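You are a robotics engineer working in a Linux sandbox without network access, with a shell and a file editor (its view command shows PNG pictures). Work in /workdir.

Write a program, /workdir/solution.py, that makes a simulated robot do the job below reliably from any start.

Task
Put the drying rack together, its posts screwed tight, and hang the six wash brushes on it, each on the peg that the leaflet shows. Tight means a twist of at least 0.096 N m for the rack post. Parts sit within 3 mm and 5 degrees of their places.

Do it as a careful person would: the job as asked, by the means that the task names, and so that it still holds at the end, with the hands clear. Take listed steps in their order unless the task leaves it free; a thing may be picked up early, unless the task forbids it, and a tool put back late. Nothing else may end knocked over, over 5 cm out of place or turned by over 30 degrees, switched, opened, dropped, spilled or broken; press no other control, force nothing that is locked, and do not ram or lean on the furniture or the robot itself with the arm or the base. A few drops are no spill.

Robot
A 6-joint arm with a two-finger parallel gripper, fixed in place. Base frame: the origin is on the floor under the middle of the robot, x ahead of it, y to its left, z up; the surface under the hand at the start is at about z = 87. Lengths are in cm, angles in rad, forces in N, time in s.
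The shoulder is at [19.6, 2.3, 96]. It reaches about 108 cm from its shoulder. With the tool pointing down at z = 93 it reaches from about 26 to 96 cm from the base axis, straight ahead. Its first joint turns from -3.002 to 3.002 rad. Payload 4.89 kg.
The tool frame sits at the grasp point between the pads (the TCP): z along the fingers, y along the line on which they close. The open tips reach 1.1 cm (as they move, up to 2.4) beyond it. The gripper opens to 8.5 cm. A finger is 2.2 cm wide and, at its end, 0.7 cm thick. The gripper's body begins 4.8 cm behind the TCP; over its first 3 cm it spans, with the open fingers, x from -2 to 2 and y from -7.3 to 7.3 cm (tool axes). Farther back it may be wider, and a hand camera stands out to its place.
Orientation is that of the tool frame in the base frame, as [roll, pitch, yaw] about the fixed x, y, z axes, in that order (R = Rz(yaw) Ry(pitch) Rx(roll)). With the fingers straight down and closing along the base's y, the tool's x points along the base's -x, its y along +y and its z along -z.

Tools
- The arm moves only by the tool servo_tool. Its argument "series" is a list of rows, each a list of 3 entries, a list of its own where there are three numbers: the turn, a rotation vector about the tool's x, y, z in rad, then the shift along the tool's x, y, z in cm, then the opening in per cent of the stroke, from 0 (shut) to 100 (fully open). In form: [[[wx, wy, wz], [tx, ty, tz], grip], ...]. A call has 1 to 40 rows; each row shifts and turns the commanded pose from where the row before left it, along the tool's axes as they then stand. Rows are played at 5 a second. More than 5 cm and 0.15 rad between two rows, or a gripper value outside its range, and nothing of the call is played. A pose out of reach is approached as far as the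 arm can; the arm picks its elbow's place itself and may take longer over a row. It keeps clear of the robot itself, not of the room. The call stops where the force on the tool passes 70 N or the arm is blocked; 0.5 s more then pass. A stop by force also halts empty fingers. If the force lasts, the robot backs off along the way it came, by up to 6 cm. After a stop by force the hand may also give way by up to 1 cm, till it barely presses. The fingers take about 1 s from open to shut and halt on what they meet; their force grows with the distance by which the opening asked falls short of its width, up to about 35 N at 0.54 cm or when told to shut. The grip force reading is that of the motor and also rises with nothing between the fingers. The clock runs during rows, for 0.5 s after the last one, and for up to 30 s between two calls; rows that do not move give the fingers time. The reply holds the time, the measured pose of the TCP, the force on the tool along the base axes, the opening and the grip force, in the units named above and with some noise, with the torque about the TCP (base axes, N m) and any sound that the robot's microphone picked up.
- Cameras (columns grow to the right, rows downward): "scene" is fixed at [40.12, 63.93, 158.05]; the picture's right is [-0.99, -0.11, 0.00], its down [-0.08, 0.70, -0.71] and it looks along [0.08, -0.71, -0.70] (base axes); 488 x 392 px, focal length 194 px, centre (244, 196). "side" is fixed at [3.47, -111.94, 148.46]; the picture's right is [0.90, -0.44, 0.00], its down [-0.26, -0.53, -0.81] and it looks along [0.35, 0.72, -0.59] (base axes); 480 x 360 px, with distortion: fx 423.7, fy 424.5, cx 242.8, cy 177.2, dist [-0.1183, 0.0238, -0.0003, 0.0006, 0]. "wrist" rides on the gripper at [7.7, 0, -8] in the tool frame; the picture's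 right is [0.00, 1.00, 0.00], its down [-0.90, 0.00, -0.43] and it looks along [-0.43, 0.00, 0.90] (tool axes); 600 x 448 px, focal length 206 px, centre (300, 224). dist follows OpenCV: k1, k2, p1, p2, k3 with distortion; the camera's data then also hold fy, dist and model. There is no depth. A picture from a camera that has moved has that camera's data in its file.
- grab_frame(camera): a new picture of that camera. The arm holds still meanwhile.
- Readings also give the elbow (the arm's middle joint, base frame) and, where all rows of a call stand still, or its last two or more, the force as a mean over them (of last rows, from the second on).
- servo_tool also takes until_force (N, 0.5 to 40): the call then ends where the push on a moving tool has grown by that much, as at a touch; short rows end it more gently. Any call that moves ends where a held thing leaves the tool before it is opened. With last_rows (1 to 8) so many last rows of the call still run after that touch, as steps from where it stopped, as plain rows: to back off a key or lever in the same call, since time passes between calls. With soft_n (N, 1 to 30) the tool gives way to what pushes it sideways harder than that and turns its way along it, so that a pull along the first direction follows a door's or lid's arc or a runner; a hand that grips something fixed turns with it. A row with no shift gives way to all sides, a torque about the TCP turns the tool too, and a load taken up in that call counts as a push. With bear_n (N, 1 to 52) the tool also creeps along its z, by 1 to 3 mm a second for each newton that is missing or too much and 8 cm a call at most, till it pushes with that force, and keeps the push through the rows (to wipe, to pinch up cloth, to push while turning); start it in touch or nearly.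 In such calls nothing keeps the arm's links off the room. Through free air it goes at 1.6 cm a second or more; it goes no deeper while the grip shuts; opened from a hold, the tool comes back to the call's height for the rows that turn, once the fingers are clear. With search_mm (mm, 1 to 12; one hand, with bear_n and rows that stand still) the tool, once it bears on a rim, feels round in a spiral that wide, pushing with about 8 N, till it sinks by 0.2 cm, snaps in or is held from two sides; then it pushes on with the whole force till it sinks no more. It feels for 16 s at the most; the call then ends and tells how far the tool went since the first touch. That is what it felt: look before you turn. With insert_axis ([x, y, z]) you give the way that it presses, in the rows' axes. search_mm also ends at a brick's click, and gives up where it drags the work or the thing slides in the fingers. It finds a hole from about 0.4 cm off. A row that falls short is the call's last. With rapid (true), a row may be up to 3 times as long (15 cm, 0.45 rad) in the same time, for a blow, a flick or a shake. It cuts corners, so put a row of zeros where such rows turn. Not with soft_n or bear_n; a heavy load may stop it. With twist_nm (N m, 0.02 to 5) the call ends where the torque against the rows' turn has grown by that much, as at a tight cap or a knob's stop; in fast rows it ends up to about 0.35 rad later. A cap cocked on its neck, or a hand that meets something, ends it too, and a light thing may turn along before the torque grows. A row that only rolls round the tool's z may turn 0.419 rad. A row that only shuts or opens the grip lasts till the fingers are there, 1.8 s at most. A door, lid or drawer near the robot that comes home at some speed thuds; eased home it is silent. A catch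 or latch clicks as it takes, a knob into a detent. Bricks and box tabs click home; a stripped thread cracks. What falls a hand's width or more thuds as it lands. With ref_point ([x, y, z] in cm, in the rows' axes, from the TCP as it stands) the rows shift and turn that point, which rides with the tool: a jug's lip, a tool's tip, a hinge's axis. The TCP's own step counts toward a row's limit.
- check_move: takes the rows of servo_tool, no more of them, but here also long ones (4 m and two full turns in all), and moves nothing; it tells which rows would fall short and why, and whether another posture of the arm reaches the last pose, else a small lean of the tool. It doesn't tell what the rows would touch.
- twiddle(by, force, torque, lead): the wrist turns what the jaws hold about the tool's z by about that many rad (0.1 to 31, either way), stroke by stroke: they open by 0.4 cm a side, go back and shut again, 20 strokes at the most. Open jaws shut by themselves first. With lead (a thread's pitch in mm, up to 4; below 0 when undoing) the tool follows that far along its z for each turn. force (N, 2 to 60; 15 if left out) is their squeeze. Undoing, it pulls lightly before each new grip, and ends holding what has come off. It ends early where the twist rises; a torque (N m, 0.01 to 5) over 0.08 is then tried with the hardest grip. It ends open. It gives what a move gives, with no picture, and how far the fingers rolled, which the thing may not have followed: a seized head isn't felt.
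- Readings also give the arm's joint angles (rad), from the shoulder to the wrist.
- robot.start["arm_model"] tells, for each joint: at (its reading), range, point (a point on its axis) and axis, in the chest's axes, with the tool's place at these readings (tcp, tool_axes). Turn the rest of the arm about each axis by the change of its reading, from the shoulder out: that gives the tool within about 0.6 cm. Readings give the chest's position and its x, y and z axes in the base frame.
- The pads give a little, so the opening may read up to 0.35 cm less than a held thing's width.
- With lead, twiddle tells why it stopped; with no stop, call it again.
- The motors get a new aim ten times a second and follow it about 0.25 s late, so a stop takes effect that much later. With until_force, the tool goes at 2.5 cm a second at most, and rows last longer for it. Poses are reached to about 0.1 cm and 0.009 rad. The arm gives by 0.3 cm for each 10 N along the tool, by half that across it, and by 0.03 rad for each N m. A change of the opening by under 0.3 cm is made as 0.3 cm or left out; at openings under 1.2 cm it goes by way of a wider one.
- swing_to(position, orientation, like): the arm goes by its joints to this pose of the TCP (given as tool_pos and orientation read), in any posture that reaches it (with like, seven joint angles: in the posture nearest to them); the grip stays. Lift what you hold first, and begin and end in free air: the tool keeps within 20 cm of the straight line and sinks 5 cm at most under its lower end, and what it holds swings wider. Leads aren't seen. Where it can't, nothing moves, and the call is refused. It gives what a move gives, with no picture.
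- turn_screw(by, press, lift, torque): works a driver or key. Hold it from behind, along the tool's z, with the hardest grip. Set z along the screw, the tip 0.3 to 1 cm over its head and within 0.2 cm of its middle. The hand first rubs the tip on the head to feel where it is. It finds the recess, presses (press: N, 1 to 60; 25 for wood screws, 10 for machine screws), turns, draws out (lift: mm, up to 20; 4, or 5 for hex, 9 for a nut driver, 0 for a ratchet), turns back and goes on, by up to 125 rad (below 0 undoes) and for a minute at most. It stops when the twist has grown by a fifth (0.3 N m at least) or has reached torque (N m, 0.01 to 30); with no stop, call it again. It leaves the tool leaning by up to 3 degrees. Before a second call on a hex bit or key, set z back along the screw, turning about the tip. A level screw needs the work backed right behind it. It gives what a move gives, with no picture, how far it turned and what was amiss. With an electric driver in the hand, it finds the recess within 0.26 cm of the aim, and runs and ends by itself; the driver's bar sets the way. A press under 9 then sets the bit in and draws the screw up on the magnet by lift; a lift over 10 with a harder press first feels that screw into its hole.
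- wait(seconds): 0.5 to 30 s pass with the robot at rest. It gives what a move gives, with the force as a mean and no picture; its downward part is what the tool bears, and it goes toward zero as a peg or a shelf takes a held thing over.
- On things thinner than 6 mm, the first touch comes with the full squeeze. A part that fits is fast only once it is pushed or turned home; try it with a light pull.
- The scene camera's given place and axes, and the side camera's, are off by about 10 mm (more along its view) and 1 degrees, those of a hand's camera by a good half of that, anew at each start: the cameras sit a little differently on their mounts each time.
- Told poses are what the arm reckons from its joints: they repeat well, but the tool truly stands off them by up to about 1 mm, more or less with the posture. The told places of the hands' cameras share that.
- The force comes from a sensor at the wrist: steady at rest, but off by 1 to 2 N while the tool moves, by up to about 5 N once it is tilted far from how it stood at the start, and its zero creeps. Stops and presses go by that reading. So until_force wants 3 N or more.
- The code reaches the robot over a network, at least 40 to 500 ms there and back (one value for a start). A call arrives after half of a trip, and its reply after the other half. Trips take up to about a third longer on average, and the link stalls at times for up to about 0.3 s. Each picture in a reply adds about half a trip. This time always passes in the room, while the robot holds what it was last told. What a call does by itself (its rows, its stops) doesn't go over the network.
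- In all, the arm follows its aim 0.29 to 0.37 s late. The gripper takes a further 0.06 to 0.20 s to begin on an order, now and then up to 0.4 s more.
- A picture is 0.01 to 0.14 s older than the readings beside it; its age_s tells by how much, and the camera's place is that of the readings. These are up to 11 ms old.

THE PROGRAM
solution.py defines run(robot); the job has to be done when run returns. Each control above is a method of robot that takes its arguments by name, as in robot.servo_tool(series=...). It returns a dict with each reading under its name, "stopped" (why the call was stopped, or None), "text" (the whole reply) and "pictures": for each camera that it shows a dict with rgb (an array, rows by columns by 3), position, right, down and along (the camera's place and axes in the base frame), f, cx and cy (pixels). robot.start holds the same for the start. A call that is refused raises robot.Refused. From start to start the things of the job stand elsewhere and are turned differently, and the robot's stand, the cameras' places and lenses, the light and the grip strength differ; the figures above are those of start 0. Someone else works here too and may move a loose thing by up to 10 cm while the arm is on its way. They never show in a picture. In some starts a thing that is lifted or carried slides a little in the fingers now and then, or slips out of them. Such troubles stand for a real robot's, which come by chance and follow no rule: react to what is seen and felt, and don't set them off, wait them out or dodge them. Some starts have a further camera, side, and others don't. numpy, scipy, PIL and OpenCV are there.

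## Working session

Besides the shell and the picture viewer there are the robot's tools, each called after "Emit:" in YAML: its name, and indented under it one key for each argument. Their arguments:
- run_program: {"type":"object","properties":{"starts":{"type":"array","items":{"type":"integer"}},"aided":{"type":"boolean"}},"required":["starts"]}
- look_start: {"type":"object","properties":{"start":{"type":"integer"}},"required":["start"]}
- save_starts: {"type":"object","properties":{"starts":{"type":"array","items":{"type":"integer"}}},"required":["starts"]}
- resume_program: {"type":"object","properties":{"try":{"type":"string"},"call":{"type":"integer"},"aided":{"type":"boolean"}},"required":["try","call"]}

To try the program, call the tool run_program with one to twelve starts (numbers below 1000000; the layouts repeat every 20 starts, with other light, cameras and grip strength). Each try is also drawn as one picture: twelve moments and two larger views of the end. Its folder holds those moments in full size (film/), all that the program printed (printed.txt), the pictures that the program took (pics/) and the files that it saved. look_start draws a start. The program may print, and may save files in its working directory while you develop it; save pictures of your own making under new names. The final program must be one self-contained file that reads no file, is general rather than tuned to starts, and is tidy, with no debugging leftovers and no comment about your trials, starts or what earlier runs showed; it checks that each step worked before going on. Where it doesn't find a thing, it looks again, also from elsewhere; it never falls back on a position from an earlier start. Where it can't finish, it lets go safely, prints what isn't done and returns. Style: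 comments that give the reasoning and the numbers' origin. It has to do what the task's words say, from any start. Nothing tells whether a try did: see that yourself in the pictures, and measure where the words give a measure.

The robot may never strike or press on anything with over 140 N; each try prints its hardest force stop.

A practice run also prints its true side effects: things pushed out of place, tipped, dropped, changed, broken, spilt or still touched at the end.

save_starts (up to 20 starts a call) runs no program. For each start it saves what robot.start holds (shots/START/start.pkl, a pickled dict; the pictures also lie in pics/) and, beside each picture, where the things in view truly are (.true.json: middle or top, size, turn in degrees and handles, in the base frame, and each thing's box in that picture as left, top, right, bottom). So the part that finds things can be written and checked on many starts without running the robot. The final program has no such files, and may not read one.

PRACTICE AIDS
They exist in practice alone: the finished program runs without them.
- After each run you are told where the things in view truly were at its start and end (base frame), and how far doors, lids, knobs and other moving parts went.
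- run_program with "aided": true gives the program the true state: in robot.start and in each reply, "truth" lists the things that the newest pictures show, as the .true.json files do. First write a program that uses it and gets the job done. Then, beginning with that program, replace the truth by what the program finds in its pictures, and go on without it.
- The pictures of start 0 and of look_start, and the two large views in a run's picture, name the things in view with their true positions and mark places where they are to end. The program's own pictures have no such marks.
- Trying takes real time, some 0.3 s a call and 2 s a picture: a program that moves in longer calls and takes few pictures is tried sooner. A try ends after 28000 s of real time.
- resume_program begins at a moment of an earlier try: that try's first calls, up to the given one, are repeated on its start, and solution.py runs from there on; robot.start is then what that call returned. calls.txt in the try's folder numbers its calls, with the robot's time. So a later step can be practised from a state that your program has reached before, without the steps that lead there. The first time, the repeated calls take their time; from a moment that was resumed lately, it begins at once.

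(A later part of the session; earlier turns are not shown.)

```bash
cd /workdir && cat src/c_vision.py src/c_search.py
```

```text
# ---------------------------------------------------------------------------------------------
# Seeing: the parts' edges are fitted to pictures of the wrist camera.
# ---------------------------------------------------------------------------------------------
def tone(rgb):
    """Brightness, redness and blueness as logarithms, so that light and cast only add to them."""
    logs = np.log(np.maximum(rgb, 0) + 8.0)
    return np.stack([logs.mean(-1), logs[..., 0] - logs[..., 1], logs[..., 2] - logs[..., 1]], -1)


class View:
    """One picture of the wrist camera, with where the hand was and how wide it stood."""

    def __init__(self, picture, hand, width, lens):
        rgb = np.asarray(picture["rgb"])
        self.f = float(picture["f"])
        self.centre = np.array([picture["cx"], picture["cy"]], float) - 0.5  # pixel middles
        if picture.get("dist") is not None:
            fy = picture.get("fy", self.f)
            given = np.array([[self.f, 0, self.centre[0]], [0, fy, self.centre[1]], [0, 0, 1]])
            square = np.array([[self.f, 0, self.centre[0]], [0, self.f, self.centre[1]], [0, 0, 1]])
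            rgb = cv2.undistort(rgb, given, np.asarray(picture["dist"], float), None, square)
        self.rgb = rgb.astype(np.float32)
        self.hand, self.width = hand, width
        self.lens, self.screens, self._masks = lens, [], {}
        tones = tone(self.rgb[::4, ::4]).reshape(-1, 3)
        # Light wood is about 1.2 times as red, and 0.7 times as blue, as it is green.
        wooden = (tones[:, 0] > np.log(70)) & (np.abs(tones[:, 1:] - (0.25, -0.38)) < (0.17, 0.2)).all(1)
        self.wood = np.median(tones[wooden] if wooden.mean() > 0.02 else tones, axis=0)

    @property
    def camera(self):
        return self.hand @ self.lens.mount

    def pixels(self, points):
        q = apply(inv(self.camera), points)
        return self.f * q[..., :2] / np.maximum(q[..., 2:], 0.3) + self.centre

    def sample(self, uv, image=None):
        uv = np.clip(uv, -1e4, 1e4).astype(np.float32)
        return cv2.remap(self.rgb if image is None else image, uv[..., 0], uv[..., 1],
                         cv2.INTER_LINEAR, borderMode=cv2.BORDER_CONSTANT)

    def free(self):
        """Where the picture shows the room and not the gripper or its own border."""
        key = (self.lens.mount.tobytes(), self.lens.doubt_px)
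        if key not in self._masks:
            mask = np.zeros(self.rgb.shape[:2], np.uint8)
            for corners in gripper_blocks(self.width):
                uv = np.clip(self.pixels(apply(self.hand, corners)), -4000, 4000)
                cv2.fillConvexPoly(mask, cv2.convexHull(np.round(uv).astype(np.int32)), 1)
            grow = 2 * self.lens.doubt_px + 1
            mask = cv2.dilate(mask, np.ones((grow, grow), np.uint8))
            mask[:3] = mask[-3:] = mask[:, :3] = mask[:, -3:] = 1
            self._masks.clear()
            self._masks[key] = 1 - mask
        return self._masks[key]

    def behind(self, blocks):
        """The same view, in which these boxes hide what lies behind them."""
        view = copy.copy(self)
        view.screens = blocks
        return view

    def shows(self, points):
        shown = (apply(inv(self.camera), points)[..., 2] > 1.0) & (self.colours(points, self.free()) > 0)
        if self.screens:
            into = inv(np.array([middle for middle, _ in self.screens]))
            # A point right beside a box's outline would be drawn onto that outline.
            half = np.array([half for _, half in self.screens])[:, None] + 0.12
            eye = (into @ self.camera[:, 3])[:, None, :3]
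            ray = (points - self.camera[:3, 3]) @ into[:, :3, :3].transpose(0, 2, 1) + 1e-9
            cuts = np.array([(-half - eye) / ray, (half - eye) / ray])
            enter, leave = cuts.min(0).max(-1), cuts.max(0).min(-1)
            shown &= ~((enter < leave) & (enter < 1) & (leave > 0)).any(0)
        return shown

    def colours(self, points, image=None):
        uv = self.pixels(points)
        return self.sample(uv, image) if uv.ndim == 3 else self.sample(uv[None], image)[0]


class Lens:
    """The wrist camera's place on the hand: as told at first, then as calibrated."""

    def __init__(self, mount):
        self.told = self.mount = mount
        self.doubt_px = 22  # 1 cm at the fingers' distance, until the camera is calibrated


def told_camera(picture):
    axes = np.array([picture["right"], picture["down"], picture["along"]], float).T
    return pose(picture["position"], Rotation.from_matrix(axes).as_matrix())


def box(xs, ys, zs):
    return np.array(list(itertools.product(xs, ys, zs)), float)


def tip_reach(width):
    """How far the finger tips stand beyond the TCP: they swing on 5.7 cm links."""
    return -3.25 + np.sqrt(5.65 ** 2 - min(max(width / 2 - 0.6, -0.6), 3.7) ** 2)


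def gripper_blocks(width):
    """Convex blocks, in the tool's axes, that cover what the camera sees of the gripper."""
    half, tip = width / 2, tip_reach(width)
    blocks = [np.vstack([box((-1.9, 1.9), (-1.7, 1.7), (-5.2,)), box((-2.0, 2.6), (-3.2, 3.2), (-6.3,)),
                         box((-2.0, 3.7), (-3.7, 3.7), (-9.0,))])]
    for side in (1, -1):
        flip = np.array([1, side, 1])
        pad = box((-1.1, 1.1), (half, half + 0.75), (tip - 3.8, tip))
        back = np.vstack([box((-0.8, 0.8), (half + 0.5, half + 1.25), (tip - 0.8,)),
                          box((-1.3, 1.3), (half + 0.3, half + 2.2), (tip - 3.8,))])
        knuckle = box((-1.5, 1.5), (half + 0.1, half + 3.0), (tip - 5.2, tip - 3.7))
        links = np.vstack([box((-1.9, 1.9), (half + 0.1, half + 3.0), (tip - 4.9,)),
                           box((-1.9, 1.9), (0.6, 7.0), (-8.5,))])
        blocks += [block * flip for block in (pad, back, knuckle, links)]
    return blocks


class Edges:
    """Points along a part's edges, in its own axes.

    Each has its place, the edge's direction, and the outward normals of the two faces that meet
    there. The second normal is as long as its face is wide. A point with a radius lies on the
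    axis of a round piece and stands for that piece's outline, whichever way it is seen.
    """

    def __init__(self, *tables):
        self.table = np.vstack(tables)
        self.place, self.way, self.top, self.side = (self.table[:, i:i + 3] for i in (0, 3, 6, 9))
        self.radius = self.table[:, 12]

    def where(self, keep):
        return Edges(self.table[keep])


def outline(corners, z, up=1, side=0.0, closed=True, pitch=0.2):
    """Edge points of a counter-clockwise outline on a face at height z that looks up or down."""
    corners = np.asarray(corners, float)
    if closed:
        corners = np.vstack([corners, corners[:1]])
    run = np.r_[0, np.cumsum(norm(np.diff(corners, axis=0), axis=1))]
    count = max(int(round(run[-1] / pitch)), 1)
    at = (np.arange(count) + 0.5) * run[-1] / count
    piece = np.searchsorted(run, at) - 1
    way = unit(corners[piece + 1] - corners[piece])
    table = np.zeros((count, 13))
    table[:, :2] = corners[piece] + way * (at - run[piece])[:, None]
    table[:, 2], table[:, 3:5], table[:, 8] = z, way, up
    table[:, 9], table[:, 10] = way[:, 1] * side, -way[:, 0] * side
    return table


def prism(corners, low, high, **options):
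    return np.vstack([outline(corners, high, 1, high - low, **options),
                      outline(corners, low, -1, high - low, **options)])


def rod(start, end, radius, end_radius=None, pitch=0.2):
    start, end = np.asarray(start, float), np.asarray(end, float)
    count = max(int(round(norm(end - start) / pitch)), 1)
    at = (np.arange(count) + 0.5) / count
    table = np.zeros((count, 13))
    table[:, :3] = start + at[:, None] * (end - start)
    table[:, 3:6] = unit(end - start)
    table[:, 12] = radius + at * ((radius if end_radius is None else end_radius) - radius)
    other = table.copy()
    other[:, 12] *= -1
    return np.vstack([table, other])


def moved(T, table):
    out = table.copy()
    out[:, :3] = apply(T, table[:, :3])
    for i in (3, 6, 9):
        out[:, i:i + 3] = table[:, i:i + 3] @ T[:3, :3].T
    return out


def arc(x, y, radius, start=0.0, end=2 * np.pi, count=24):
    angles = np.linspace(start, end, count + 1)
    return np.c_[x + radius * np.cos(angles), y + radius * np.sin(angles)]


def circle(x, y, radius):
    return arc(x, y, radius)[:-1]


def oblong(length, width, radius=0.0, x=0.0, y=0.0):
    return np.vstack([arc(x + i * (length / 2 - radius), y + j * (width / 2 - radius), radius,
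                          k * np.pi / 2, (k + 1) * np.pi / 2, 6 if radius else 0)
                      for k, (i, j) in enumerate(((1, 1), (-1, 1), (-1, -1), (1, -1)))])


PROFILE_STEP = 0.5  # pixels between samples across an edge


class Trace:
    """A part's visible edges as one view would show them, and the contrast found across them."""

    def __init__(self, edges, T, view, reach):
        eye = apply(inv(T), view.camera[:3, 3])
        sight = eye - edges.place
        distance = norm(sight, axis=1)
        across = np.cross(edges.way, unit(sight))
        slant = norm(across, axis=1)
        ratio = np.clip(edges.radius / np.maximum(distance * slant, 1e-6), -1, 1)
        toward = np.cross(unit(across), edges.way)
        points = edges.place + edges.radius[:, None] * (
            unit(across) * np.sqrt(1 - ratio ** 2)[:, None] + toward * ratio[:, None])
        top_seen = (sight * edges.top).sum(1) > 0.1 * distance
        side_px = view.f * (sight * edges.side).sum(1) / distance ** 2
        # Two edges under 2 px apart blur into one, which lies on neither of them.
        crease = np.where(top_seen, (side_px < 0.4) | (side_px > 2.0), side_px > 2.0)
        seen = np.where(edges.radius != 0, slant > 0.25, crease & (slant > 0.1))
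        self.seen = seen & view.shows(apply(T, points))
        self.count = int(self.seen.sum())
        if not self.count:
            return
        points, way = points[self.seen], edges.way[self.seen]
        self.uv = view.pixels(apply(T, points))
        along = unit(view.pixels(apply(T, points + 0.01 * way)) - self.uv)
        self.normal = np.c_[along[:, 1], -along[:, 0]]

        # Pixels across the edge for each step of the part, and for each step of the camera.
        to_camera = inv(view.camera) @ T
        q = apply(to_camera, points)
        slope = view.f / q[:, 2:] * np.c_[self.normal, -(self.normal * q[:, :2]).sum(1) / q[:, 2]]
        self.by_camera = -np.c_[slope, np.cross(q, slope)]
        slope = slope @ to_camera[:3, :3]
        self.by_part = np.c_[slope, np.cross(points, slope)]

        self.half = int(np.ceil(reach / PROFILE_STEP)) + 2
        offsets = np.arange(-self.half, self.half + 1) * PROFILE_STEP
        line = self.uv[:, None] + offsets[None, :, None] * self.normal[:, None]
        colour = sum(view.sample(line + k * along[:, None]) for k in (-1, 0, 1)) / 3
        change = gaussian_filter1d(colour, 1.2, axis=1, order=1, mode="nearest") / PROFILE_STEP
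        # Shadows change brightness alone, so a change of hue counts for more.
        grey = change.mean(2, keepdims=True)
        self.slope = norm(grey + 2.0 * (change - grey), axis=2) / np.sqrt(3)
        light = gaussian_filter1d(colour.mean(2), 5.0, axis=1, mode="nearest")
        contrast = self.slope / (light + 25.0)
        usable = view.sample(line, view.free()) > 0
        self.strength = usable * contrast ** 2 / (contrast ** 2 + 0.03 ** 2)
        self.peak = np.zeros_like(usable)
        self.peak[:, 1:-1] = ((self.slope[:, 1:-1] >= self.slope[:, :-2])
                              & (self.slope[:, 1:-1] > self.slope[:, 2:]))

    def nearest(self, spread):
        """For each point the offset in pixels of the likeliest edge, and that edge's strength."""
        offsets = np.arange(-self.half, self.half + 1) * PROFILE_STEP
        merit = self.peak * self.strength * np.sqrt(self.slope) * np.exp(-0.5 * (offsets / spread) ** 2)
        best = np.clip(merit.argmax(1), 1, len(offsets) - 2)
        rows = np.arange(self.count)
        before, at, after = (self.slope[rows, best + k] for k in (-1, 0, 1))
        fine = np.clip(0.5 * (before - after) / np.minimum(before - 2 * at + after, -1e-6), -1, 1)
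        return offsets[best] + fine * PROFILE_STEP, self.strength[rows, best] * self.peak[rows, best]

    def merit(self, steps, blur):
        """How much edge the points would lie on after each of these steps of the part."""
        ridge = maximum_filter1d(self.peak * self.strength, 1 + 2 * int(blur / PROFILE_STEP / 2), axis=1)
        ridge = gaussian_filter1d(ridge, max(blur / PROFILE_STEP / 2, 1.0), axis=1)
        index = np.rint(steps @ self.by_part.T / PROFILE_STEP).astype(int) + self.half
        return ridge[np.arange(self.count), np.clip(index, 0, 2 * self.half)].sum(1)


def traces(edges, T, views, reach):
    found = (Trace(edges, T, view, reach) for view in views)
    return [trace for trace in found if trace.count]


def weights(offset, strength, spread):
    return strength / (1 + (offset / (0.5 * spread)) ** 2) ** 2


class Fit:
    """A part's pose, the share of its visible edges found there, and how many were in view."""

    def __init__(self, T, support=0.0, count=0):
        self.T, self.support, self.count = T, support, count
        self.sureness = np.zeros((6, 6))  # the inverse covariance of a step from T
        self.likeness = 1.0  # how well the colour agrees

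    @property
    def good(self):
        """A thing is still there if its edges are: they score 0.6 to 0.9, and grain, shadows or
        other things under 0.45."""
        return self.support * min(self.count / 60, 1) > 0.5

    @property
    def merit(self):
        """In a search the colour counts as well."""
        return self.support * min(self.count / 60, 1) * min(self.likeness / 0.55, 1)


def fit(edges, T, views, doubt):
    """Fit a part to views. `doubt` is how far off T may be, in each of the part's six freedoms."""
    doubt = np.asarray(doubt, float)
    start, random = T, np.random.default_rng(0)
    # A random search, narrowing round its best tries, gets past the neighbouring edges that
    # would trap a descent.
    for scale in (1.0, 0.3):
        probe = traces(edges, T, views, 1.0)
        if not probe:
            return Fit(start)
        swing = np.percentile(np.concatenate([norm(t.by_part * doubt, axis=1) for t in probe]), 80) * scale
        if swing < 0.5:
            break
        found, steps = traces(edges, T, views, min(2 * swing + 2, 60)), np.zeros((1, 6))
        for width in (1.0, 0.4, 0.2, 0.1):
            tries = np.repeat(steps, 1200 // len(steps), axis=0)
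            steps = np.vstack([steps, tries + random.uniform(-1, 1, tries.shape) * doubt * scale * width])
            steps = np.clip(steps, -1.2 * doubt * scale, 1.2 * doubt * scale)
            merit = sum(t.merit(steps, 0.25 * swing * width) for t in found)
            steps = steps[np.argsort(1.5 * ((steps / np.maximum(doubt, 1e-6)) ** 2).sum(1) - merit)[:40]]
        T = T @ nudge(steps[0])
    for spread in (1.5, 1.0, 1.0, 0.7, 0.7):
        stiff = np.diag(1 / np.maximum(doubt, 1e-5) ** 2)
        normal, right = stiff.copy(), -stiff @ step_between(start, T)
        for trace in traces(edges, T, views, 3.0):
            offset, strength = trace.nearest(spread)
            w = weights(offset, strength, spread) / 0.5 ** 2
            normal += trace.by_part.T @ (trace.by_part * w[:, None])
            right += trace.by_part.T @ (w * offset)
        T = T @ nudge(np.linalg.solve(normal, right))
    found = rate(edges, T, views)
    found.sureness = normal - stiff
    return found


def rate(edges, T, views):
    """A long part that has moved along itself still matches its long edges. So the share of all
    edges that are found is averaged with that of the edges across the worst direction."""
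    found = traces(edges, T, views, 3.0)
    if not found:
        return Fit(T)
    offset, strength = (np.concatenate(column) for column in zip(*(trace.nearest(0.7) for trace in found)))
    hit = strength * np.exp(-0.5 * (offset / 0.6) ** 2)
    across, few = unit(np.vstack([trace.by_part[:, :3] for trace in found])), 4 * np.eye(3)
    worst = eigh(across.T * hit @ across + few * hit.mean(), across.T @ across + few)[0][0]
    return Fit(T, (hit.mean() + worst) / 2, len(hit))


def calibrate(lens, T, sightings):
    """Find the camera's true place on the hand from sightings, pairs of a view and a fit, of a
    thing that lies level near T. With the right mount they all tell of the same pose.

    Returns that pose and the number of sightings that agree with it.
    """
    # The arm's own errors, 0.04 cm and 0.002 rad, bound what one view can tell.
    floor = np.diag(np.repeat([0.04, 0.002], 3) ** 2)
    seen = [(view.hand, inv(view.camera) @ found.T, np.linalg.cholesky(inv(inv(found.sureness + 1e-3 * np.eye(6)) + floor)).T)
            for view, found in sightings]

    def placed(p):
        return shift(*p[6:9]) @ T @ spin(Z, p[9])

    def misfit(p):
        mount = lens.mount @ nudge(p[:6])
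        told = step_between(lens.told, mount) / np.repeat([0.8, 0.012], 3)
        return np.concatenate([told] + [root @ step_between(sighted, inv(hand @ mount) @ placed(p))
                                        for hand, sighted, root in seen])

    p = least_squares(misfit, np.zeros(10), x_scale="jac").x
    p = least_squares(misfit, p, x_scale="jac", loss="cauchy", f_scale=2.0).x
    agreeing = int((norm(misfit(p)[6:].reshape(-1, 6), axis=1) < 6).sum())
    lens.mount = lens.mount @ nudge(p[:6])
    return placed(p), agreeing


def edge_field(rgb):
    """For each pixel how sure an edge is (0 to 1) and, as an angle doubled, which way it faces."""
    smooth = cv2.GaussianBlur(rgb, (0, 0), 0.7)
    light = cv2.GaussianBlur(rgb.mean(2), (0, 0), 2.5) + 25.0
    change = (cv2.Sobel(smooth, -1, 1, 0) + 1j * cv2.Sobel(smooth, -1, 0, 1)) / 8
    grey = change.mean(2, keepdims=True)
    doubled = ((grey + 2.0 * (change - grey)) ** 2).mean(2) / light ** 2
    return doubled / (np.abs(doubled) + 0.035 ** 2)


def peaks(score, size):
    """The indices of the highest local maxima, best first."""
    found = np.argwhere((score == maximum_filter(score, size, mode="wrap")) & (score > -0.15))
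    return found[np.argsort(-score[tuple(found.T)])[:40]]


def grid(centre, half, pitch, z):
    ticks = np.arange(-half, half, pitch)
    x, y = np.meshgrid(centre[0] + ticks, centre[1] + ticks)
    return np.dstack([x, y, np.full_like(x, z)])


def search_lying(part, lying, views, centre, half):
    """Likely poses of a part that rests as `lying` has it, but anywhere and turned any way.

    The views are redrawn as a plan at the height of the part's upper edges, and the part's
    drawing, edges and paint, is slid and turned over that plan.
    """
    pitch = part.grain
    table = moved(lying, part.edges.table)
    place, way, radius = table[:, :3], table[:, 3:6], table[:, 12]
    place = place + radius[:, None] * unit(np.cross(way, Z))
    upper = (np.abs(way[:, 2]) < 0.5) & ((radius != 0) | (table[:, 8] > 0.5))
    place, way = place[upper], way[upper]
    middle = np.r_[(place.min(0) + place.max(0))[:2] / 2, 0]
    paint = apply(lying, part.paint) - middle
    place = place - middle

    places = grid(centre, half, pitch, place[:, 2].mean())
    plan, cover = np.zeros(places.shape, np.float32), np.zeros(places.shape[:2], np.float32)
    for view in views:
        rgb = view.colours(places)
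        shown = cv2.erode(view.shows(places).astype(np.uint8), np.ones((5, 5), np.uint8))
        field = edge_field(rgb)
        plan += shown[..., None] * np.dstack([field.real, field.imag, part.likeness(tone(rgb) - view.wood) - 1])
        cover += shown
    plan /= np.maximum(cover, 1)[..., None]

    reach = int(norm(place[:, :2], axis=1).max() / pitch) + 2
    plan = cv2.copyMakeBorder(plan, reach, reach, reach, reach, cv2.BORDER_CONSTANT)
    span = np.pi if part.even else 2 * np.pi
    yaws = np.linspace(0, span, int(span * reach / 2.5), endpoint=False)
    scores = np.zeros((len(yaws), *cover.shape), np.float32)
    for k, yaw in enumerate(yaws):
        drawing = np.zeros((2 * reach + 1, 2 * reach + 1, 3), np.float32)
        facing = -np.exp(2j * (np.arctan2(way[:, 1], way[:, 0]) + yaw)) / len(place)
        for points, layer, value in ((place, 0, facing.real), (place, 1, facing.imag), (paint, 2, 0.5 / len(paint))):
            cell = np.rint(apply(spin(Z, yaw), points) / pitch).astype(int) + reach
            np.add.at(drawing, (cell[:, 1], cell[:, 0], layer), value)
        scores[k] = cv2.matchTemplate(plan, drawing, cv2.TM_CCORR)
    return [level(*places[row, column, :2], 0, yaws[k]) @ pose(-middle) @ lying
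            for k, row, column in peaks(scores, (9, 15, 15))]


def search_standing(radius, low, high, views, centre, half):
    """Likely places of an upright rod: where both its flanks lie on edges in all the views."""
    places = grid(centre, half, 0.25, 0.0)
    total, cover = np.zeros(places.shape[:2]), np.zeros(places.shape[:2])
    for view in views:
        field = edge_field(view.rgb)
        field = np.dstack([field.real, field.imag, view.free()]).astype(np.float32)
        flank = radius * unit(np.cross(places - view.camera[:3, 3], Z))
        for side in (-1, 1):
            ends = [view.pixels(places + side * flank + z * Z) for z in (low, high)]
            run = (ends[1] - ends[0]) @ (1, 1j)
            facing = -np.conj(run / np.maximum(np.abs(run), 20)) ** 2
            for z in np.linspace(low, high, 8):
                seen = view.colours(places + side * flank + z * Z, field)
                total += seen[..., 2] * ((seen[..., 0] + 1j * seen[..., 1]) * facing).real
                cover += seen[..., 2]
    score = total / np.maximum(cover, 0.7 * 16 * len(views))
    return [places[row, column, :2] for row, column in peaks(score, 9)]
```

```bash
cd /workdir && cat src/d_parts.py src/e_room.py
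```

```text
# ---------------------------------------------------------------------------------------------
# The parts. Sizes were measured in close pictures of them, in cm.
# ---------------------------------------------------------------------------------------------
WHITE = np.array([0.3, -0.15, 0.16])  # its tone, less that of the table


class Part:
    """What a kind of thing looks like, the boxes that it fills, and how it may be held.

    `paint` are points on its plain faces and `tint` is their tone less the table's. `rests` are
    the ways in which it lies on the table. `even` says that half a turn about z leaves it the
    same. `grain` is the step, in cm, of a search for it.
    """

    def __init__(self, name, edges, boxes, paint, tint, grips=(), rests=(np.eye(4),), even=False, grain=0.25):
        self.name, self.edges, self.boxes = name, Edges(edges), boxes
        self.paint, self.tint = np.array(paint, float), np.array(tint)
        self.grips, self.rests, self.even, self.grain = grips, rests, even, grain
        self.middle = (np.min(boxes, axis=(0, 1)) + np.max(boxes, axis=(0, 1))) / 2

    def likeness(self, tones):
        """Shade changes brightness by a half, and glare takes a tone a good part of the way to white."""
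        spread = np.r_[0.5, np.full(2, 0.07 + 0.25 * norm(self.tint[1:]))]
        tints = (self.tint, self.tint + 0.3 * (WHITE - self.tint))
        return np.exp(-0.5 * np.minimum(*((((tones - tint) / spread) ** 2).sum(-1) for tint in tints)))

    def astray(self, A, B):
        """How far the part at pose A is from filling its place at pose B."""
        return norm(apply(A, self.paint)[:, None] - apply(B, self.paint), axis=2).min(1).max()

    def blocks(self, T):
        return [block(low, high, T) for low, high in self.boxes]


class Grip:
    """The tool's pose T in a part's axes, with the widths that go with it.

    In `frame` the fingers close along y, lean about y and reach down to the point `low`. They
    come open by `opening` from `clear` cm away, and then are told the width `shut`.
    """

    def __init__(self, low, width, opening, lean=0.0, flip=0.0, shut=0.0, clear=5.0, frame=np.eye(4)):
        tips = shift(*low) @ shift(z=1.1 * abs(np.sin(lean)))
        self.T = frame @ tips @ spin(Y, lean) @ spin(Z, flip) @ DOWN @ shift(z=-tip_reach(width))
        self.width, self.opening, self.shut, self.clear = width, opening, shut, clear


FLIPS = (0.0, np.pi)  # the camera to one side or the other
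LEANS = (0.0, 0.35, -0.35)  # leaning gains 7 cm of reach
ROUND = np.radians([0, 30, -30, 60, -60, 90, -90, 120, -120, 150, -150, 180])

# Base: origin under its middle, x to the right as seen from the front, y toward the studs. It
# is wider than the gripper opens, so it is held by the wall between its recesses; once the
# dishes are in, their end walls are pinched with it.
BASE_TOP, STUD_TOP, RECESS_FLOOR = 1.95, 3.2, 1.25
STUDS = ((-7.6, 2.4), (7.6, 2.4))
RECESSES = ((-5.8, -1.7), (5.8, -1.7))
BASE = Part(
    "base",
    np.vstack([prism(oblong(24.4, 9.8, 0.62), 0, BASE_TOP, pitch=0.3)]
              + [outline(oblong(11.16, 4.14, 0, x, y)[::-1], BASE_TOP, side=0.8, pitch=0.3) for x, y in RECESSES]
              + [rod((x, y, BASE_TOP + 0.1), (x, y, STUD_TOP - 0.2), 0.22, pitch=0.1) for x, y in STUDS]),
    [((-12.2, -4.9, 0), (12.2, 4.9, BASE_TOP))] + [((x - 0.25, y - 0.25, BASE_TOP), (x + 0.25, y + 0.25, STUD_TOP)) for x, y in STUDS],
    box(np.linspace(-11, 11, 23), (1.0, 1.6, 3.2, 4.2, -4.3), (BASE_TOP,)), (-0.6, -0.17, 0.21),
    [Grip((-1.2, 0, RECESS_FLOOR + 0.13), 0.44, 2.5, flip=flip, clear=4.0, frame=spin(Z, np.pi / 2)) for flip in FLIPS],
    grain=0.4)
FILLED_BASE_GRIPS = [Grip((-1.7, 0, RECESS_FLOOR + 0.5), 0.9, 2.8, lean, flip, clear=4.0, frame=spin(Z, np.pi / 2))
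                     for lean in (0, 0.2, -0.2) for flip in FLIPS]

# Dish: origin under its middle, x along it. The tips stay above the recess's 0.7 cm deep wall.
DISH_TOP = 1.66
DISH = Part(
    "dish",
    np.vstack([outline(oblong(10.96, 3.96, 0.5), DISH_TOP, side=1.4),
               outline(oblong(10.5, 3.5, 0.28)[::-1], DISH_TOP, side=1.4)]),
    [((-5.5, -2, 0), (5.5, 2, DISH_TOP))],
    box(np.linspace(-4.5, 4.5, 13), (-1, 0, 1), (1.0,)), (0.3, -0.16, 0.18),
    [Grip((x, 0, 0.9), 3.96, 5.4, lean, flip, shut=3.6) for x in (0, 2.5, -2.5) for lean in LEANS for flip in FLIPS],
    even=True, grain=0.2)

# Post: origin in the middle of its foot, z up to the brass pin. Standing, it is taken from above,
# as deep as its pin allows; lying, it is taken from the side, with the camera toward its foot.
POST_SHOULDER, POST_TOP = 16.9, 18.8
POST = Part(
    "post",
    np.vstack([rod((0, 0, 0.2), (0, 0, POST_SHOULDER - 0.2), 0.99),
               outline(circle(0, 0, 0.95), POST_SHOULDER, side=3, pitch=0.15),
               outline(circle(0, 0, 0.97), 0, -1, side=3, pitch=0.15),
               rod((0, 0, POST_SHOULDER + 0.2), (0, 0, POST_TOP - 0.4), 0.38, pitch=0.1),
               outline(circle(0, 0, 0.24), POST_TOP, side=1, pitch=0.1)]),
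    [((-0.95, -0.95, 0), (0.95, 0.95, POST_SHOULDER)), ((-0.38, -0.38, POST_SHOULDER), (0.38, 0.38, POST_TOP))],
    box((0,), (0,), np.linspace(1, 16, 31)), (-0.2, 0.07, -0.15),
    [Grip((0, 0, POST_SHOULDER - 4.2), 2.0, 3.6, flip=flip, clear=8.0) for flip in ROUND]
    + [Grip((x, 0, -0.8), 2.0, 3.4, lean, np.pi, frame=spin(Y, -np.pi / 2)) for x in (12, 9, 15) for lean in (0.35, 0.6, 0.1)],
    [shift(z=1.0) @ spin(Y, np.pi / 2)])

# Holder: a slab with two pins, on which the posts stand at first.
HOLDER_TOP = 1.2
HOLDER = Part(
    "holder", prism(oblong(12.0, 5.6), 0, HOLDER_TOP),
    [((-6, -2.8, 0), (6, 2.8, HOLDER_TOP)), ((-3.5, -0.3, 0), (3.5, 0.3, 2.3))],
    box(np.linspace(-5.3, 5.3, 11), (-2, 2), (HOLDER_TOP,)), (-0.85, 0.155, -0.1), even=True, grain=0.3)

# Rail: origin under the middle of the bar, x along it, the pegs pointing to -y. A finger fits
# between two pegs.
RAIL_TOP, RAIL_HALF, PEG_HEIGHT, PEG_LENGTH = 1.6, 1.2, 0.8, 3.1
PEGS = [(k - 2.5) * 3.79 for k in range(6)]
PEG = np.vstack([rod((0, 0, 0.3), (0, 0, 2.5), 0.19), rod((0, 0, 2.75), (0, 0, 3.07), 0.29, 0.12, pitch=0.1),
                 outline(circle(0, 0, 0.29), 2.73, side=0.5, pitch=0.12)])
RAIL = Part(
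    "rail",
    np.vstack([prism(oblong(23.0, 2 * RAIL_HALF), 0, RAIL_TOP)]
              + [outline(circle(x, 0, 0.46), RAIL_TOP, pitch=0.1) for x, _ in STUDS]
              + [moved(shift(x, -RAIL_HALF, PEG_HEIGHT) @ spin(X, np.pi / 2), PEG) for x in PEGS]),
    [((-11.5, -RAIL_HALF, 0), (11.5, RAIL_HALF, RAIL_TOP))]
    + [((x - 0.2, -RAIL_HALF - PEG_LENGTH, 0.6), (x + 0.2, -RAIL_HALF, 1.0)) for x in PEGS],
    box(np.linspace(-6, 6, 13), (-0.6, 0, 0.6), (RAIL_TOP,)), (0.14, 0.01, -0.06),
    [Grip((0, 0, 0.28), 2.4, 4.0, lean, flip) for lean in (0, 0.25, -0.25) for flip in FLIPS])

# Brush: origin in the middle of its eye, x from the bristles to the eye, z through the flat side.
# At first the brushes lie across the two bars of a rest.
BRUSH_HALF, EYE_RADIUS, ON_REST = 0.31, 0.48, 1.55
REST_BARS = [((x - 0.5, -2.2, -ON_REST), (x + 0.5, 2.2, -0.35)) for x in (-1.15, -9.65)]


def brush(colour, width, length, tint):
    end, half = 0.94 - length, width / 2
    ferrule = end + 4.58
    flank = np.array([(ferrule, half), (ferrule + 0.55, half), (ferrule + 2.05, 0.63),
                      (-4.5, 0.685), (-2.05, 0.59), (-0.52, 0.72)])
    handle = np.vstack([flank * (1, -1), arc(0, 0, 0.89, -2.2, 2.2)[1:-1], flank[::-1]])
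    bristles = [(end + 2.7, half - 0.04), (end, half - 0.09), (end, 0.09 - half), (end + 2.7, 0.04 - half)]
    edges = [prism(handle, -BRUSH_HALF, BRUSH_HALF, closed=False, pitch=0.15),
             outline(circle(0, 0, EYE_RADIUS), BRUSH_HALF, pitch=0.08),
             outline(bristles, 0.26, side=0.5, closed=False)]
    edges += [outline([(x, -half), (x, half)], BRUSH_HALF, closed=False) for x in (end + 2.73, ferrule)]
    boxes = [((ferrule + 1.3, -0.7, -BRUSH_HALF), (0.9, 0.7, BRUSH_HALF)),
             ((end, -half, -BRUSH_HALF), (ferrule + 1.3, half, BRUSH_HALF))]
    # The handle's belly is gripped with a lean: hanging it, the hand then points a little down,
    # which keeps the wrist off its straight, singular posture. On the table the tips go less deep.
    grips = [Grip((x, 0, low), 1.37, 2.7, lean) for x in (-4.5, -3.0) for low in (-0.88, -0.2) for lean in (0.35, 0.5, 0.2, 0.65)]
    grips += [Grip((x, 0, -0.2), 1.37, 2.7, lean, flip) for x in (-4.5, -2.2) for lean in (0, -0.35, 0.35) for flip in FLIPS]
    return Part(colour + " brush", np.vstack(edges), boxes, box(np.linspace(ferrule + 0.5, -1, 20), (-0.25, 0.25), (0,)),
                tint, grips, [shift(z=BRUSH_HALF)])


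# In the order in which the leaflet shows them on the pegs, from left to right: widest first.
BRUSHES = [brush("red", 3.4, 15.1, (-0.75, 1.05, 0.02)), brush("yellow", 3.0, 14.7, (-0.42, 0.04, -1.4)),
           brush("green", 2.6, 14.3, (-0.6, -0.78, -0.26)), brush("blue", 2.2, 13.9, (-0.58, -0.67, 0.78)),
           brush("white", 1.8, 13.5, (0.3, -0.14, 0.14)), brush("black", 1.4, 13.1, (-1.15, -0.11, 0.16))]


# ---------------------------------------------------------------------------------------------
# Keeping clear: the arm is a set of spheres, what stands about is a set of boxes.
# ---------------------------------------------------------------------------------------------
# The robot's own camera mast and its head, triangulated in pictures of the scene camera.
MAST = [block((-11.7, -18.9, 80), (-7.7, -14.9, 160)), block((-11, -21, 151), (3, -7, 162))]


def hand_spheres(width):
    """Rows of x, y, z and radius, in the tool's axes: fingers, links, body and camera."""
    half, tip = width / 2, tip_reach(width)
    finger = [(x, half + 0.4, tip - back, 0.42) for x in (-0.75, 0, 0.75) for back in (0.38, 1.2)]
    finger += [(0, half + 1.0, tip - 2.6, 1.2), (0, half + 1.5, tip - 4.5, 1.8),
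               (0, half / 2 + 3.0, -4.6, 2.2), (0, 4.3, -7.0, 2.5)]
    body = [(0, 0, -7.6, 3.0), (0, 0, -11.0, 4.2), (0, 0, -15.0, 4.2), (0, 0, -19.0, 4.5),
            (8.3, 0, -9.3, 2.9), (5.0, 0, -11.5, 2.2)]
    return np.vstack([finger, np.multiply(finger, (1, -1, 1, 1)), body])


def frame_points(blocks):
    """Spheres of no size over the boxes' edges and faces: they stand for a part that moves."""
    points = np.vstack([apply(middle, box(*[np.linspace(-h, h, 2 + int(2 * h / 1.7)) for h in half]))
                        for middle, half in blocks])
    return np.c_[points, np.zeros(len(points))]


class Room:
    """Gaps between the arm, with what it holds, and a set of boxes, the first being the table."""

    MARGIN = 1.2  # cm: rows cut corners, and the boxes' places are known only so well

    def __init__(self, arm, blocks, load=None, width=None):
        self.arm = arm
        blocks = blocks + MAST
        self.into = np.array([inv(middle) for middle, _ in blocks])
        self.half = np.array([half for _, half in blocks])
        self.hand = hand_spheres(arm.width if width is None else width)
        if load is not None:
            self.hand = np.vstack([self.hand, load])

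    def distances(self, spheres):
        """The gap from each box to the nearest of these spheres."""
        out = np.abs(spheres[:, :3] @ self.into[:, :3, :3].transpose(0, 2, 1)
                     + self.into[:, None, :3, 3]) - self.half[:, None]
        return (norm(np.maximum(out, 0), axis=2) + np.minimum(out.max(2), 0) - spheres[:, 3]).min(1)

    def gaps(self, T):
        """The gap to each box and the joint angles; None for a pose that the arm can't take, or
        only with its elbow or its wrist all but straight."""
        q = self.arm.chain.joints(T)
        if self.arm.chain.spare(q) < 0.03 or q[2] < 0.15 or abs(np.sin(q[4])) < 0.15:
            return None, None
        hand = np.c_[apply(T, self.hand[:, :3]), self.hand[:, 3]]
        return self.distances(np.vstack([hand, self.arm.chain.spheres(T, q)])), q

    def gap(self, *poses):
        """The least gap at these poses; far below zero if one of them is out of reach. The table
        is known to within 0.1 cm, so any gap to it counts as ample."""
        least = np.inf
        for T in poses:
            gaps = self.gaps(T)[0]
            if gaps is None or gaps[0] < 0:
                return -100.0
            least = min(least, gaps[1:].min())
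        return least

    def passes(self, start, goal, least):
        last = self.arm.chain.joints(start)
        for T in self.arm.way(start, goal, stride=1.2, swing=0.08):
            gaps, q = self.gaps(T)
            if gaps is None or (gaps < least).any() or (last is not None and np.abs(q - last).max() > 0.5):
                return False
            last = q
        return True

    def path(self, start, goal, heights, stations):
        """The shortest clear way: straight, or backing off, rising and passing by a station."""
        here, there = self.gaps(start)[0], self.gaps(goal)[0]
        if there is None or there.min() < -0.1:
            return None
        # The hand may leave, or come to, a box that is nearer than the margin, but no nearer.
        least = np.minimum(self.MARGIN, there if here is None else np.minimum(here, there)) - 0.15

        def raised(T, z):
            return pose((T[0, 3], T[1, 3], max(T[2, 3], z)), T[:3, :3])

        ways = []
        for z, back, fore in itertools.product([0, *heights], (0, 6), (0, 6)):
            leave, come = start @ shift(z=-back), goal @ shift(z=-fore)
            a, b = raised(leave, z), raised(come, z)
            middles = [[], [pose(a[:3, 3], b[:3, :3])], [pose(b[:3, 3], a[:3, :3])]]
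            for x, y in stations:
                spot = (x, y, max(a[2, 3], b[2, 3]))
                middles.append([pose(spot, a[:3, :3]), pose(spot, b[:3, :3])])
            ways += [[start, leave, a, *middle, b, come, goal] for middle in middles]
        ways = [[start] + [b for a, b in zip(way, way[1:]) if not np.allclose(a, b)] for way in ways]
        ways.sort(key=lambda way: sum(apart(a, b) + 2.0 for a, b in zip(way, way[1:])))
        known = {}

        def clear(a, b):
            key = a.tobytes() + b.tobytes()
            if key not in known:
                known[key] = self.passes(a, b, least)
            return known[key]

        return next((way[1:] or [goal] for way in ways if all(map(clear, way, way[1:]))), None)


def hand_turn(side, tilt=0.0):
    """Fingers down with the camera toward the heading `side`, then tipped toward the camera."""
    return spin(Z, side) @ spin(Y, -tilt) @ DOWN


def gaze(mount, target, turn, distance):
    """The tool's pose that shows the target 15 degrees over the picture's middle, off the fingers."""
    sight = apply(mount, distance * np.array([0, -np.sin(0.26), np.cos(0.26)]))
    return pose(np.asarray(target) - turn[:3, :3] @ sight, turn[:3, :3])
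```

```bash
cd /workdir && cat src/f_bench.py
```

```text
# ---------------------------------------------------------------------------------------------
# The bench: what is known to be where, how to get about, and how to look for things.
# ---------------------------------------------------------------------------------------------
# A doubt of a pose is four numbers: sideways and up in cm, tilt and turn in rad. One view tells
# little about depth, so a thing whose height is known is fitted in its plane only.
IN_PLANE = (0.4, 0.0, 0.0, 0.04)


class Thing:
    def __init__(self, part):
        self.part = part
        self.T = None  # where it was last seen
        self.lost = True  # it isn't known to be there now
        self.seat = None  # its pose in the base's axes, once it is seen in its place
        self.tight = False  # of a post: the twist was felt

    @property
    def middle(self):
        return apply(self.T, self.part.middle)


class Bench:
    def __init__(self, robot):
        self.robot, self.arm = robot, Arm(robot)
        self.lens = None
        self.base, self.rail, self.holder = Thing(BASE), Thing(RAIL), Thing(HOLDER)
        self.dishes, self.posts = [Thing(DISH), Thing(DISH)], [Thing(POST), Thing(POST)]
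        self.brushes = [Thing(part) for part in BRUSHES]
        self.things = [self.base, *self.posts, self.holder, *self.dishes, self.rail, *self.brushes]
        self.held = self.grip = self.hold = None  # the thing in the hand, and the tool in its axes
        # The desk's axes are those of the base as first found, with y toward the leaflet. Until
        # then the whole table counts as filled to the leaflet's height, 26.5 cm.
        self.desk = shift(z=87.0)
        self.fixtures = [block((-200, -200, -50), (200, 200, 27.5), self.desk)]
        self.rest_bars = {}

    @property
    def table(self):
        return self.desk[2, 3]

    def inward(self, place):
        """The heading from a place to the arm's foot: the camera's easiest side."""
        return bearing(self.arm.chain.foot[:2] - place[:2])

    def from_front(self, place):
        """The side, counted from the inward one, that is the desk's front."""
        return wrap(heading(self.desk) - np.pi / 2 - self.inward(place))

    # Getting about.

    def blocks(self, *without):
        return [one for thing in self.things if thing.T is not None and thing not in without
                for one in thing.part.blocks(thing.T)]

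    def room(self, *without, width=None, loaded=True):
        """The room without some things; leaving out the base leaves out what sits on it."""
        if self.base in without:
            without += tuple(thing for thing in self.things if thing.seat is not None)
        load = frame_points(self.held.part.blocks(inv(self.hold))) if self.held and loaded else None
        return Room(self.arm, self.fixtures + sum(self.rest_bars.values(), []) + self.blocks(self.held, *without), load, width)

    def way_to(self, goal):
        foot = self.arm.chain.foot
        middle = bearing(goal[:3, 3] + self.arm.aim[:3, 3] - 2 * foot)
        stations = [apply(self.desk, (0, -12, 0))[:2], foot[:2] + 50 * np.array([np.cos(middle), np.sin(middle)])]
        return self.room().path(self.arm.aim, goal, self.table + np.array([6, 8, 11, 15, 20, 25, 31]), stations)

    def travel(self, goal, **pace):
        way = self.way_to(goal)
        if way is None:
            raise Trouble("no clear way leads to %s" % np.round(goal[:3, 3]))
        self.arm.go(*way, **pace)

    # Looking.

    def snap(self):
        picture = self.robot.grab_frame(camera="wrist")["pictures"]["wrist"]
        if self.lens is None:
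            self.lens = Lens(inv(self.arm.T) @ told_camera(picture))
        # The picture's axes are given more finely than the tool's angles.
        hand = pose(self.arm.T[:3, 3], (told_camera(picture) @ inv(self.lens.told))[:3, :3])
        if self.held:
            self.held.T = hand @ inv(self.hold)
        return View(picture, hand, self.arm.width, self.lens)

    def look(self, target, distance, sides, tilt=0.0, most=1):
        """Views of a place from the first `most` of these sides that the arm can get to. The
        sides count from the inward one; where the arm is too short, the hand leans outward."""
        views, inward = [], self.inward(target)
        for side in sides:
            room = self.room()
            turns = (spin(apply(spin(Z, inward), Y), away) @ hand_turn(inward + side, tilt) for away in (0.0, 0.2, 0.4, 0.6))
            poses = (gaze(self.lens.mount, target, turn, distance) for turn in turns)
            ways = (self.way_to(T) for T in poses if room.gap(T, shift(z=-2) @ T) > 2.0)
            way = next((way for way in ways if way), None)
            if way:
                self.arm.go(*way)
                views.append(self.snap())
            if len(views) == most:
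                break
        return views

    def measure(self, thing, T, views, doubt, pivot=None):
        """Fit a thing near T. The doubt holds about its middle, or, as six numbers, in the axes
        of a given pivot. Posts that are screwed on count as part of the base."""
        part, own = thing.part, [thing]
        table = part.edges.table
        if thing is self.base:
            own += [post for post in self.posts if post.seat is not None]
            table = np.vstack([table] + [moved(post.seat, POST.edges.table) for post in own[1:]])
        if pivot is None:
            pivot, doubt = pose(part.middle, T[:3, :3].T), np.array(doubt)[[0, 0, 1, 2, 2, 3]]
        screens = self.blocks(*own, *(other for other in self.things if other.lost))
        views = [view.behind(screens) for view in views]
        found = fit(Edges(moved(inv(pivot), table)), T @ pivot, views, doubt)
        found.T = found.T @ inv(pivot)
        paint = apply(found.T, part.paint)
        agree = [one for view in views for one in part.likeness(tone(view.colours(paint)) - view.wood)[view.shows(paint)]]
        found.likeness = np.sum(agree) / max(len(agree), 4)
        return found

    def settle(self, thing, T):
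        """Note where a thing is. What sits on the base goes with it, and a brush that lies at
        the rest's height tells where the rest's bars are."""
        thing.T, thing.lost = T, False
        for other in self.things:
            if thing is self.base and other.seat is not None:
                other.T = T @ other.seat
        if thing in self.brushes and lean(T) < 0.03 and abs(T[2, 3] - self.table - ON_REST) < 0.15:
            self.rest_bars[thing] = [block(low, high, T) for low, high in REST_BARS]

    def plausible(self, thing, T):
        """On the desk, not one of the leaflet's drawings, and not in the place of its twin."""
        middle = apply(T, thing.part.middle)
        x, y, _ = apply(inv(self.desk), middle)
        twins = [other for other in self.things if other.part is thing.part and other is not thing and not other.lost]
        return (-55 < x < 35 and -35 < y < (5.5 if abs(x) < 18 else 28)
                and all(norm(twin.middle - middle) > 1.5 for twin in twins))

    def spot(self, thing, views, centre, half, rests, doubt=IN_PLANE):
        """The fits that a search of these views leads to, best first. A rest of None is upright."""
        fits = []
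        for rest in rests:
            if rest is None:
                places = search_standing(0.99, self.table + 4, self.table + 16, views, centre, half)
                guesses = [shift(x, y, self.table + HOLDER_TOP) for x, y in places]
            else:
                guesses = search_lying(thing.part, shift(z=self.table) @ rest, views, centre, half)
            fits += [self.measure(thing, T, views, doubt) for T in [T for T in guesses if self.plausible(thing, T)][:6]]
        return sorted(fits, key=lambda found: -found.merit)

    # Finding the desk, and the camera's true place.

    def sight_base(self, view, centre, half):
        """The base as one view shows it, while the camera's place is still in doubt."""
        guesses = search_lying(BASE, shift(z=self.table), [view], centre, half)[:4]
        fits = []
        for T in guesses + [self.base.T] * (not self.base.lost):
            T = self.measure(self.base, T, [view], (1.2, 2.0, 0.015, 0.03)).T
            fits.append(self.measure(self.base, T, [view], (0.1, 0.1, 0.1, 0.01, 0.01, 0.01), np.eye(4)))
        return max([found for found in fits if found.count > 200], key=lambda found: found.merit, default=Fit(None))

    def sweep(self, direction):
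        """A view outward from 48 cm off the foot, high over whatever stands on the table."""
        foot = self.arm.chain.foot
        place = (foot[0] + 48 * np.cos(direction), foot[1] + 48 * np.sin(direction), self.table + 31)
        way = self.way_to(pose(place, hand_turn(direction + np.pi, -0.2)[:3, :3]))
        if way:
            self.arm.go(*way)
        return self.snap() if way else None

    def find_desk(self):
        foot = self.arm.chain.foot
        first = bearing(self.arm.T[:3, 3] - foot)
        self.base.lost = True
        for swing in (0.0, 0.5, -0.5, 1.0, -1.0, 1.5, -1.5, 2.0, -2.0):
            view = self.sweep(first + swing)
            if view is None:
                continue
            eye, along = view.camera[:3, 3], view.camera[:3, 2]
            found = self.sight_base(view, eye + along * (self.table - eye[2]) / along[2], 45)
            if found.merit > 0.45:
                view = self.sweep(bearing(found.T[:3, 3] - foot)) or view
                found = self.sight_base(view, found.T[:3, 3], 20)
            if found.merit > 0.55:
                break
        else:
            raise Trouble("the rack's base is nowhere to be seen")
        # Bare table shows in front of the base, and the leaflet behind it.
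        T = level(*found.T[:2, 3], self.table, heading(found.T))
        patch = box(np.linspace(-12, 12, 25), np.linspace(-20, -7, 14), (0,))

        def woodiness(desk):
            places = apply(desk, patch)
            hue = (tone(view.colours(places)) - view.wood)[view.shows(places), 1:]
            return np.sum(norm(hue, axis=1) < 0.07) / max(len(hue), 20)

        self.set_desk(max((T, T @ spin(Z, np.pi)), key=woodiness))
        self.settle(self.base, T)
        self.calibrate_camera()

    def set_desk(self, desk):
        """Box in the table, the wall and the leaflet, which leans back at 53 degrees from just
        behind the base. Until the survey, all to the left of the base counts as high as a post."""
        self.desk = desk
        self.fixtures = [block((-200, -32, -50), (200, 40, 0), desk), block((-200, 28, 0), (200, 60, 100), desk),
                         block((-27, 0, -20), (27, 36, 0), desk @ shift(y=6) @ spin(X, np.radians(53))),
                         block((-55, -14, 0), (-16, 30, 20.5), desk)]

    def calibrate_camera(self):
        """Sight the base from several sides, tilts and distances; from afar first, as the
        camera's error may put the base 3 cm from where it seems to be."""
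        base, views = self.base, []
        for distance, tilt, sides, most in ((32, 0.0, (0, 1.6, -1.6, 0.9, -0.9), 3), (28, 0.45, (0.3, -0.8, 1.2), 1),
                                            (18, 0.0, (-1.2, 1.2, 0, 2.0, -2.0), 2), (18, 0.45, (0.8, -0.5, 0), 1),
                                            (20, -0.25, (0, 0.8, -0.8), 1)):
            new = self.look(base.middle - 3 * self.desk[:3, 1], distance, sides, tilt, most)
            sightings = [(view, self.sight_base(view, base.middle, 16)) for view in new]
            sightings = self.sight_again(views, 0.4) + [(view, found) for view, found in sightings if found.merit > 0.55]
            views = [view for view, _ in sightings]
            if len(sightings) >= 2:
                last = sightings[-1][1].T
                self.settle(base, calibrate(self.lens, level(*last[:2, 3], base.T[2, 3], heading(last)), sightings)[0])
                self.desk = shift(z=base.T[2, 3] - self.table) @ self.desk
        self.lens.doubt_px = 4
        sightings = self.sight_again(views, 0.2)
        T, agreeing = calibrate(self.lens, base.T, sightings) if len(sightings) >= 5 else (None, 0)
        if agreeing < 5:
            self.lens = Lens(self.lens.told)
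            self.desk = shift(z=87.0 - self.table) @ self.desk
            raise Trouble("only %d views of the base agree" % agreeing)
        self.settle(base, T)
        self.set_desk(T if T[:3, 1] @ self.desk[:3, 1] > 0 else T @ spin(Z, np.pi))

    def sight_again(self, views, doubt):
        fits = [fit(BASE.edges, self.base.T, [view], np.repeat([doubt, doubt / 40], 3)) for view in views]
        return [(view, found) for view, found in zip(views, fits) if found.merit > 0.55]

    # Finding the things.

    def overview(self, side=0.0):
        """Views of the desk's middle and of its left, from 40 cm and from the front."""
        views = []
        for place, swing in (((-2, -10, 0), 0.0), ((-26, -8, 0), 0.0), ((-18, -6, 0), -1.0)):
            target = apply(self.desk, place)
            front = self.from_front(target) + swing + side
            views += self.look(target, 40, (front, front + 0.5, front - 0.5, 0.0))
        return views

    def review(self, views, centre, half):
        """Check the loose things that these views show, and search them for those that are missing."""
        loose = [thing for thing in self.things if thing.seat is None and thing not in (self.base, self.held)]
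        for thing in loose:
            if not thing.lost:
                found = self.measure(thing, thing.T, views, IN_PLANE)
                thing.lost = found.count > 100 and not found.good
        for thing in loose:
            if thing.lost:
                rest = None if thing in self.posts else shift(z=ON_REST) if thing in self.brushes else np.eye(4)
                fits = self.spot(thing, views, centre, half, [rest])
                if fits and fits[0].merit > 0.52:
                    self.settle(thing, fits[0].T)

    def survey(self):
        self.review(self.overview(), apply(self.desk, (-12, -8, 0)), 36)
        for post in self.posts:
            if post.lost:
                self.find(post)
        # Behind the posts, 6 cm or more from them, stands a jar that is 18 cm high.
        behind = max(apply(inv(self.desk), post.middle)[1] for post in self.posts) + 5.0
        self.fixtures[-1] = block((-55, behind, 0), (-22, 30, 18.2), self.desk)
        for twins in (self.dishes, self.posts):
            twins.sort(key=lambda thing: np.inf if thing.lost else thing.middle @ self.desk[:3, 0])

    def find(self, thing):
        """Look for a thing that may not be where it was: first round there, then all over the desk."""
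        part = thing.part
        rests = [shift(z=z) @ rest for rest in part.rests for z in (0.0, 1.3)] + [None] * (part is POST)
        for attempt in range(4):
            if attempt % 2 == 0 and thing.T is not None:
                centre, half = np.r_[thing.middle[:2], self.table], 22
                views = self.look(centre, 34, np.array([0, 1.0, -1.0, 0.5, -0.5]) + 0.6 * attempt, 0.2, 2)
            else:
                centre, half = apply(self.desk, (-10, -5, 0)), 42
                views = self.overview(0.35 * (attempt - 1))
            if not views:
                continue
            fits = [self.measure(thing, thing.T, views, (0.5, 0.5, 0.05, 0.05))] if thing.T is not None else []
            if not fits or fits[0].merit < 0.58:
                fits = sorted(fits + self.spot(thing, views, centre, half, rests, (0.6, 0.8, 0.1, 0.05)), key=lambda found: -found.merit)
            for guess in [found for found in fits if found.merit > 0.3][:2]:
                thing.T = guess.T
                close = self.look(thing.middle, 22, (0.8, -0.8, 0, 1.6, -1.6), 0.2 if thing.middle[2] < self.table + 5 else -0.5, 2)
                found = self.measure(thing, guess.T, views + close, (0.5, 0.8, 0.2, 0.05))
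                if found.merit > 0.5 and (not close or self.measure(thing, found.T, close, (0.1, 0.1, 0.02, 0.01)).good):
                    self.settle(thing, self.levelled(thing, found, close or views).T)
                    return self.review(views, centre, half)
        raise Trouble("the %s is nowhere to be seen" % part.name)

    def levelled(self, thing, found, views):
        """The same fit with the thing lying flat or standing upright, unless that fits worse."""
        middle = pose(apply(found.T, thing.part.middle))
        for rest in [np.eye(4), *thing.part.rests]:
            up = found.T[:3, :3] @ rest[2, :3]
            if up[2] > 0.9:
                T = middle @ spin(unit(np.cross(up, Z)), np.arccos(min(up[2], 1))) @ inv(middle) @ found.T
                flat = self.measure(thing, T, views, (0.15, 0.15, 0.0, 0.02))
                if flat.merit > self.measure(thing, found.T, views, (0.05, 0.05, 0.01, 0.01)).merit - 0.04:
                    return flat
        return found
```

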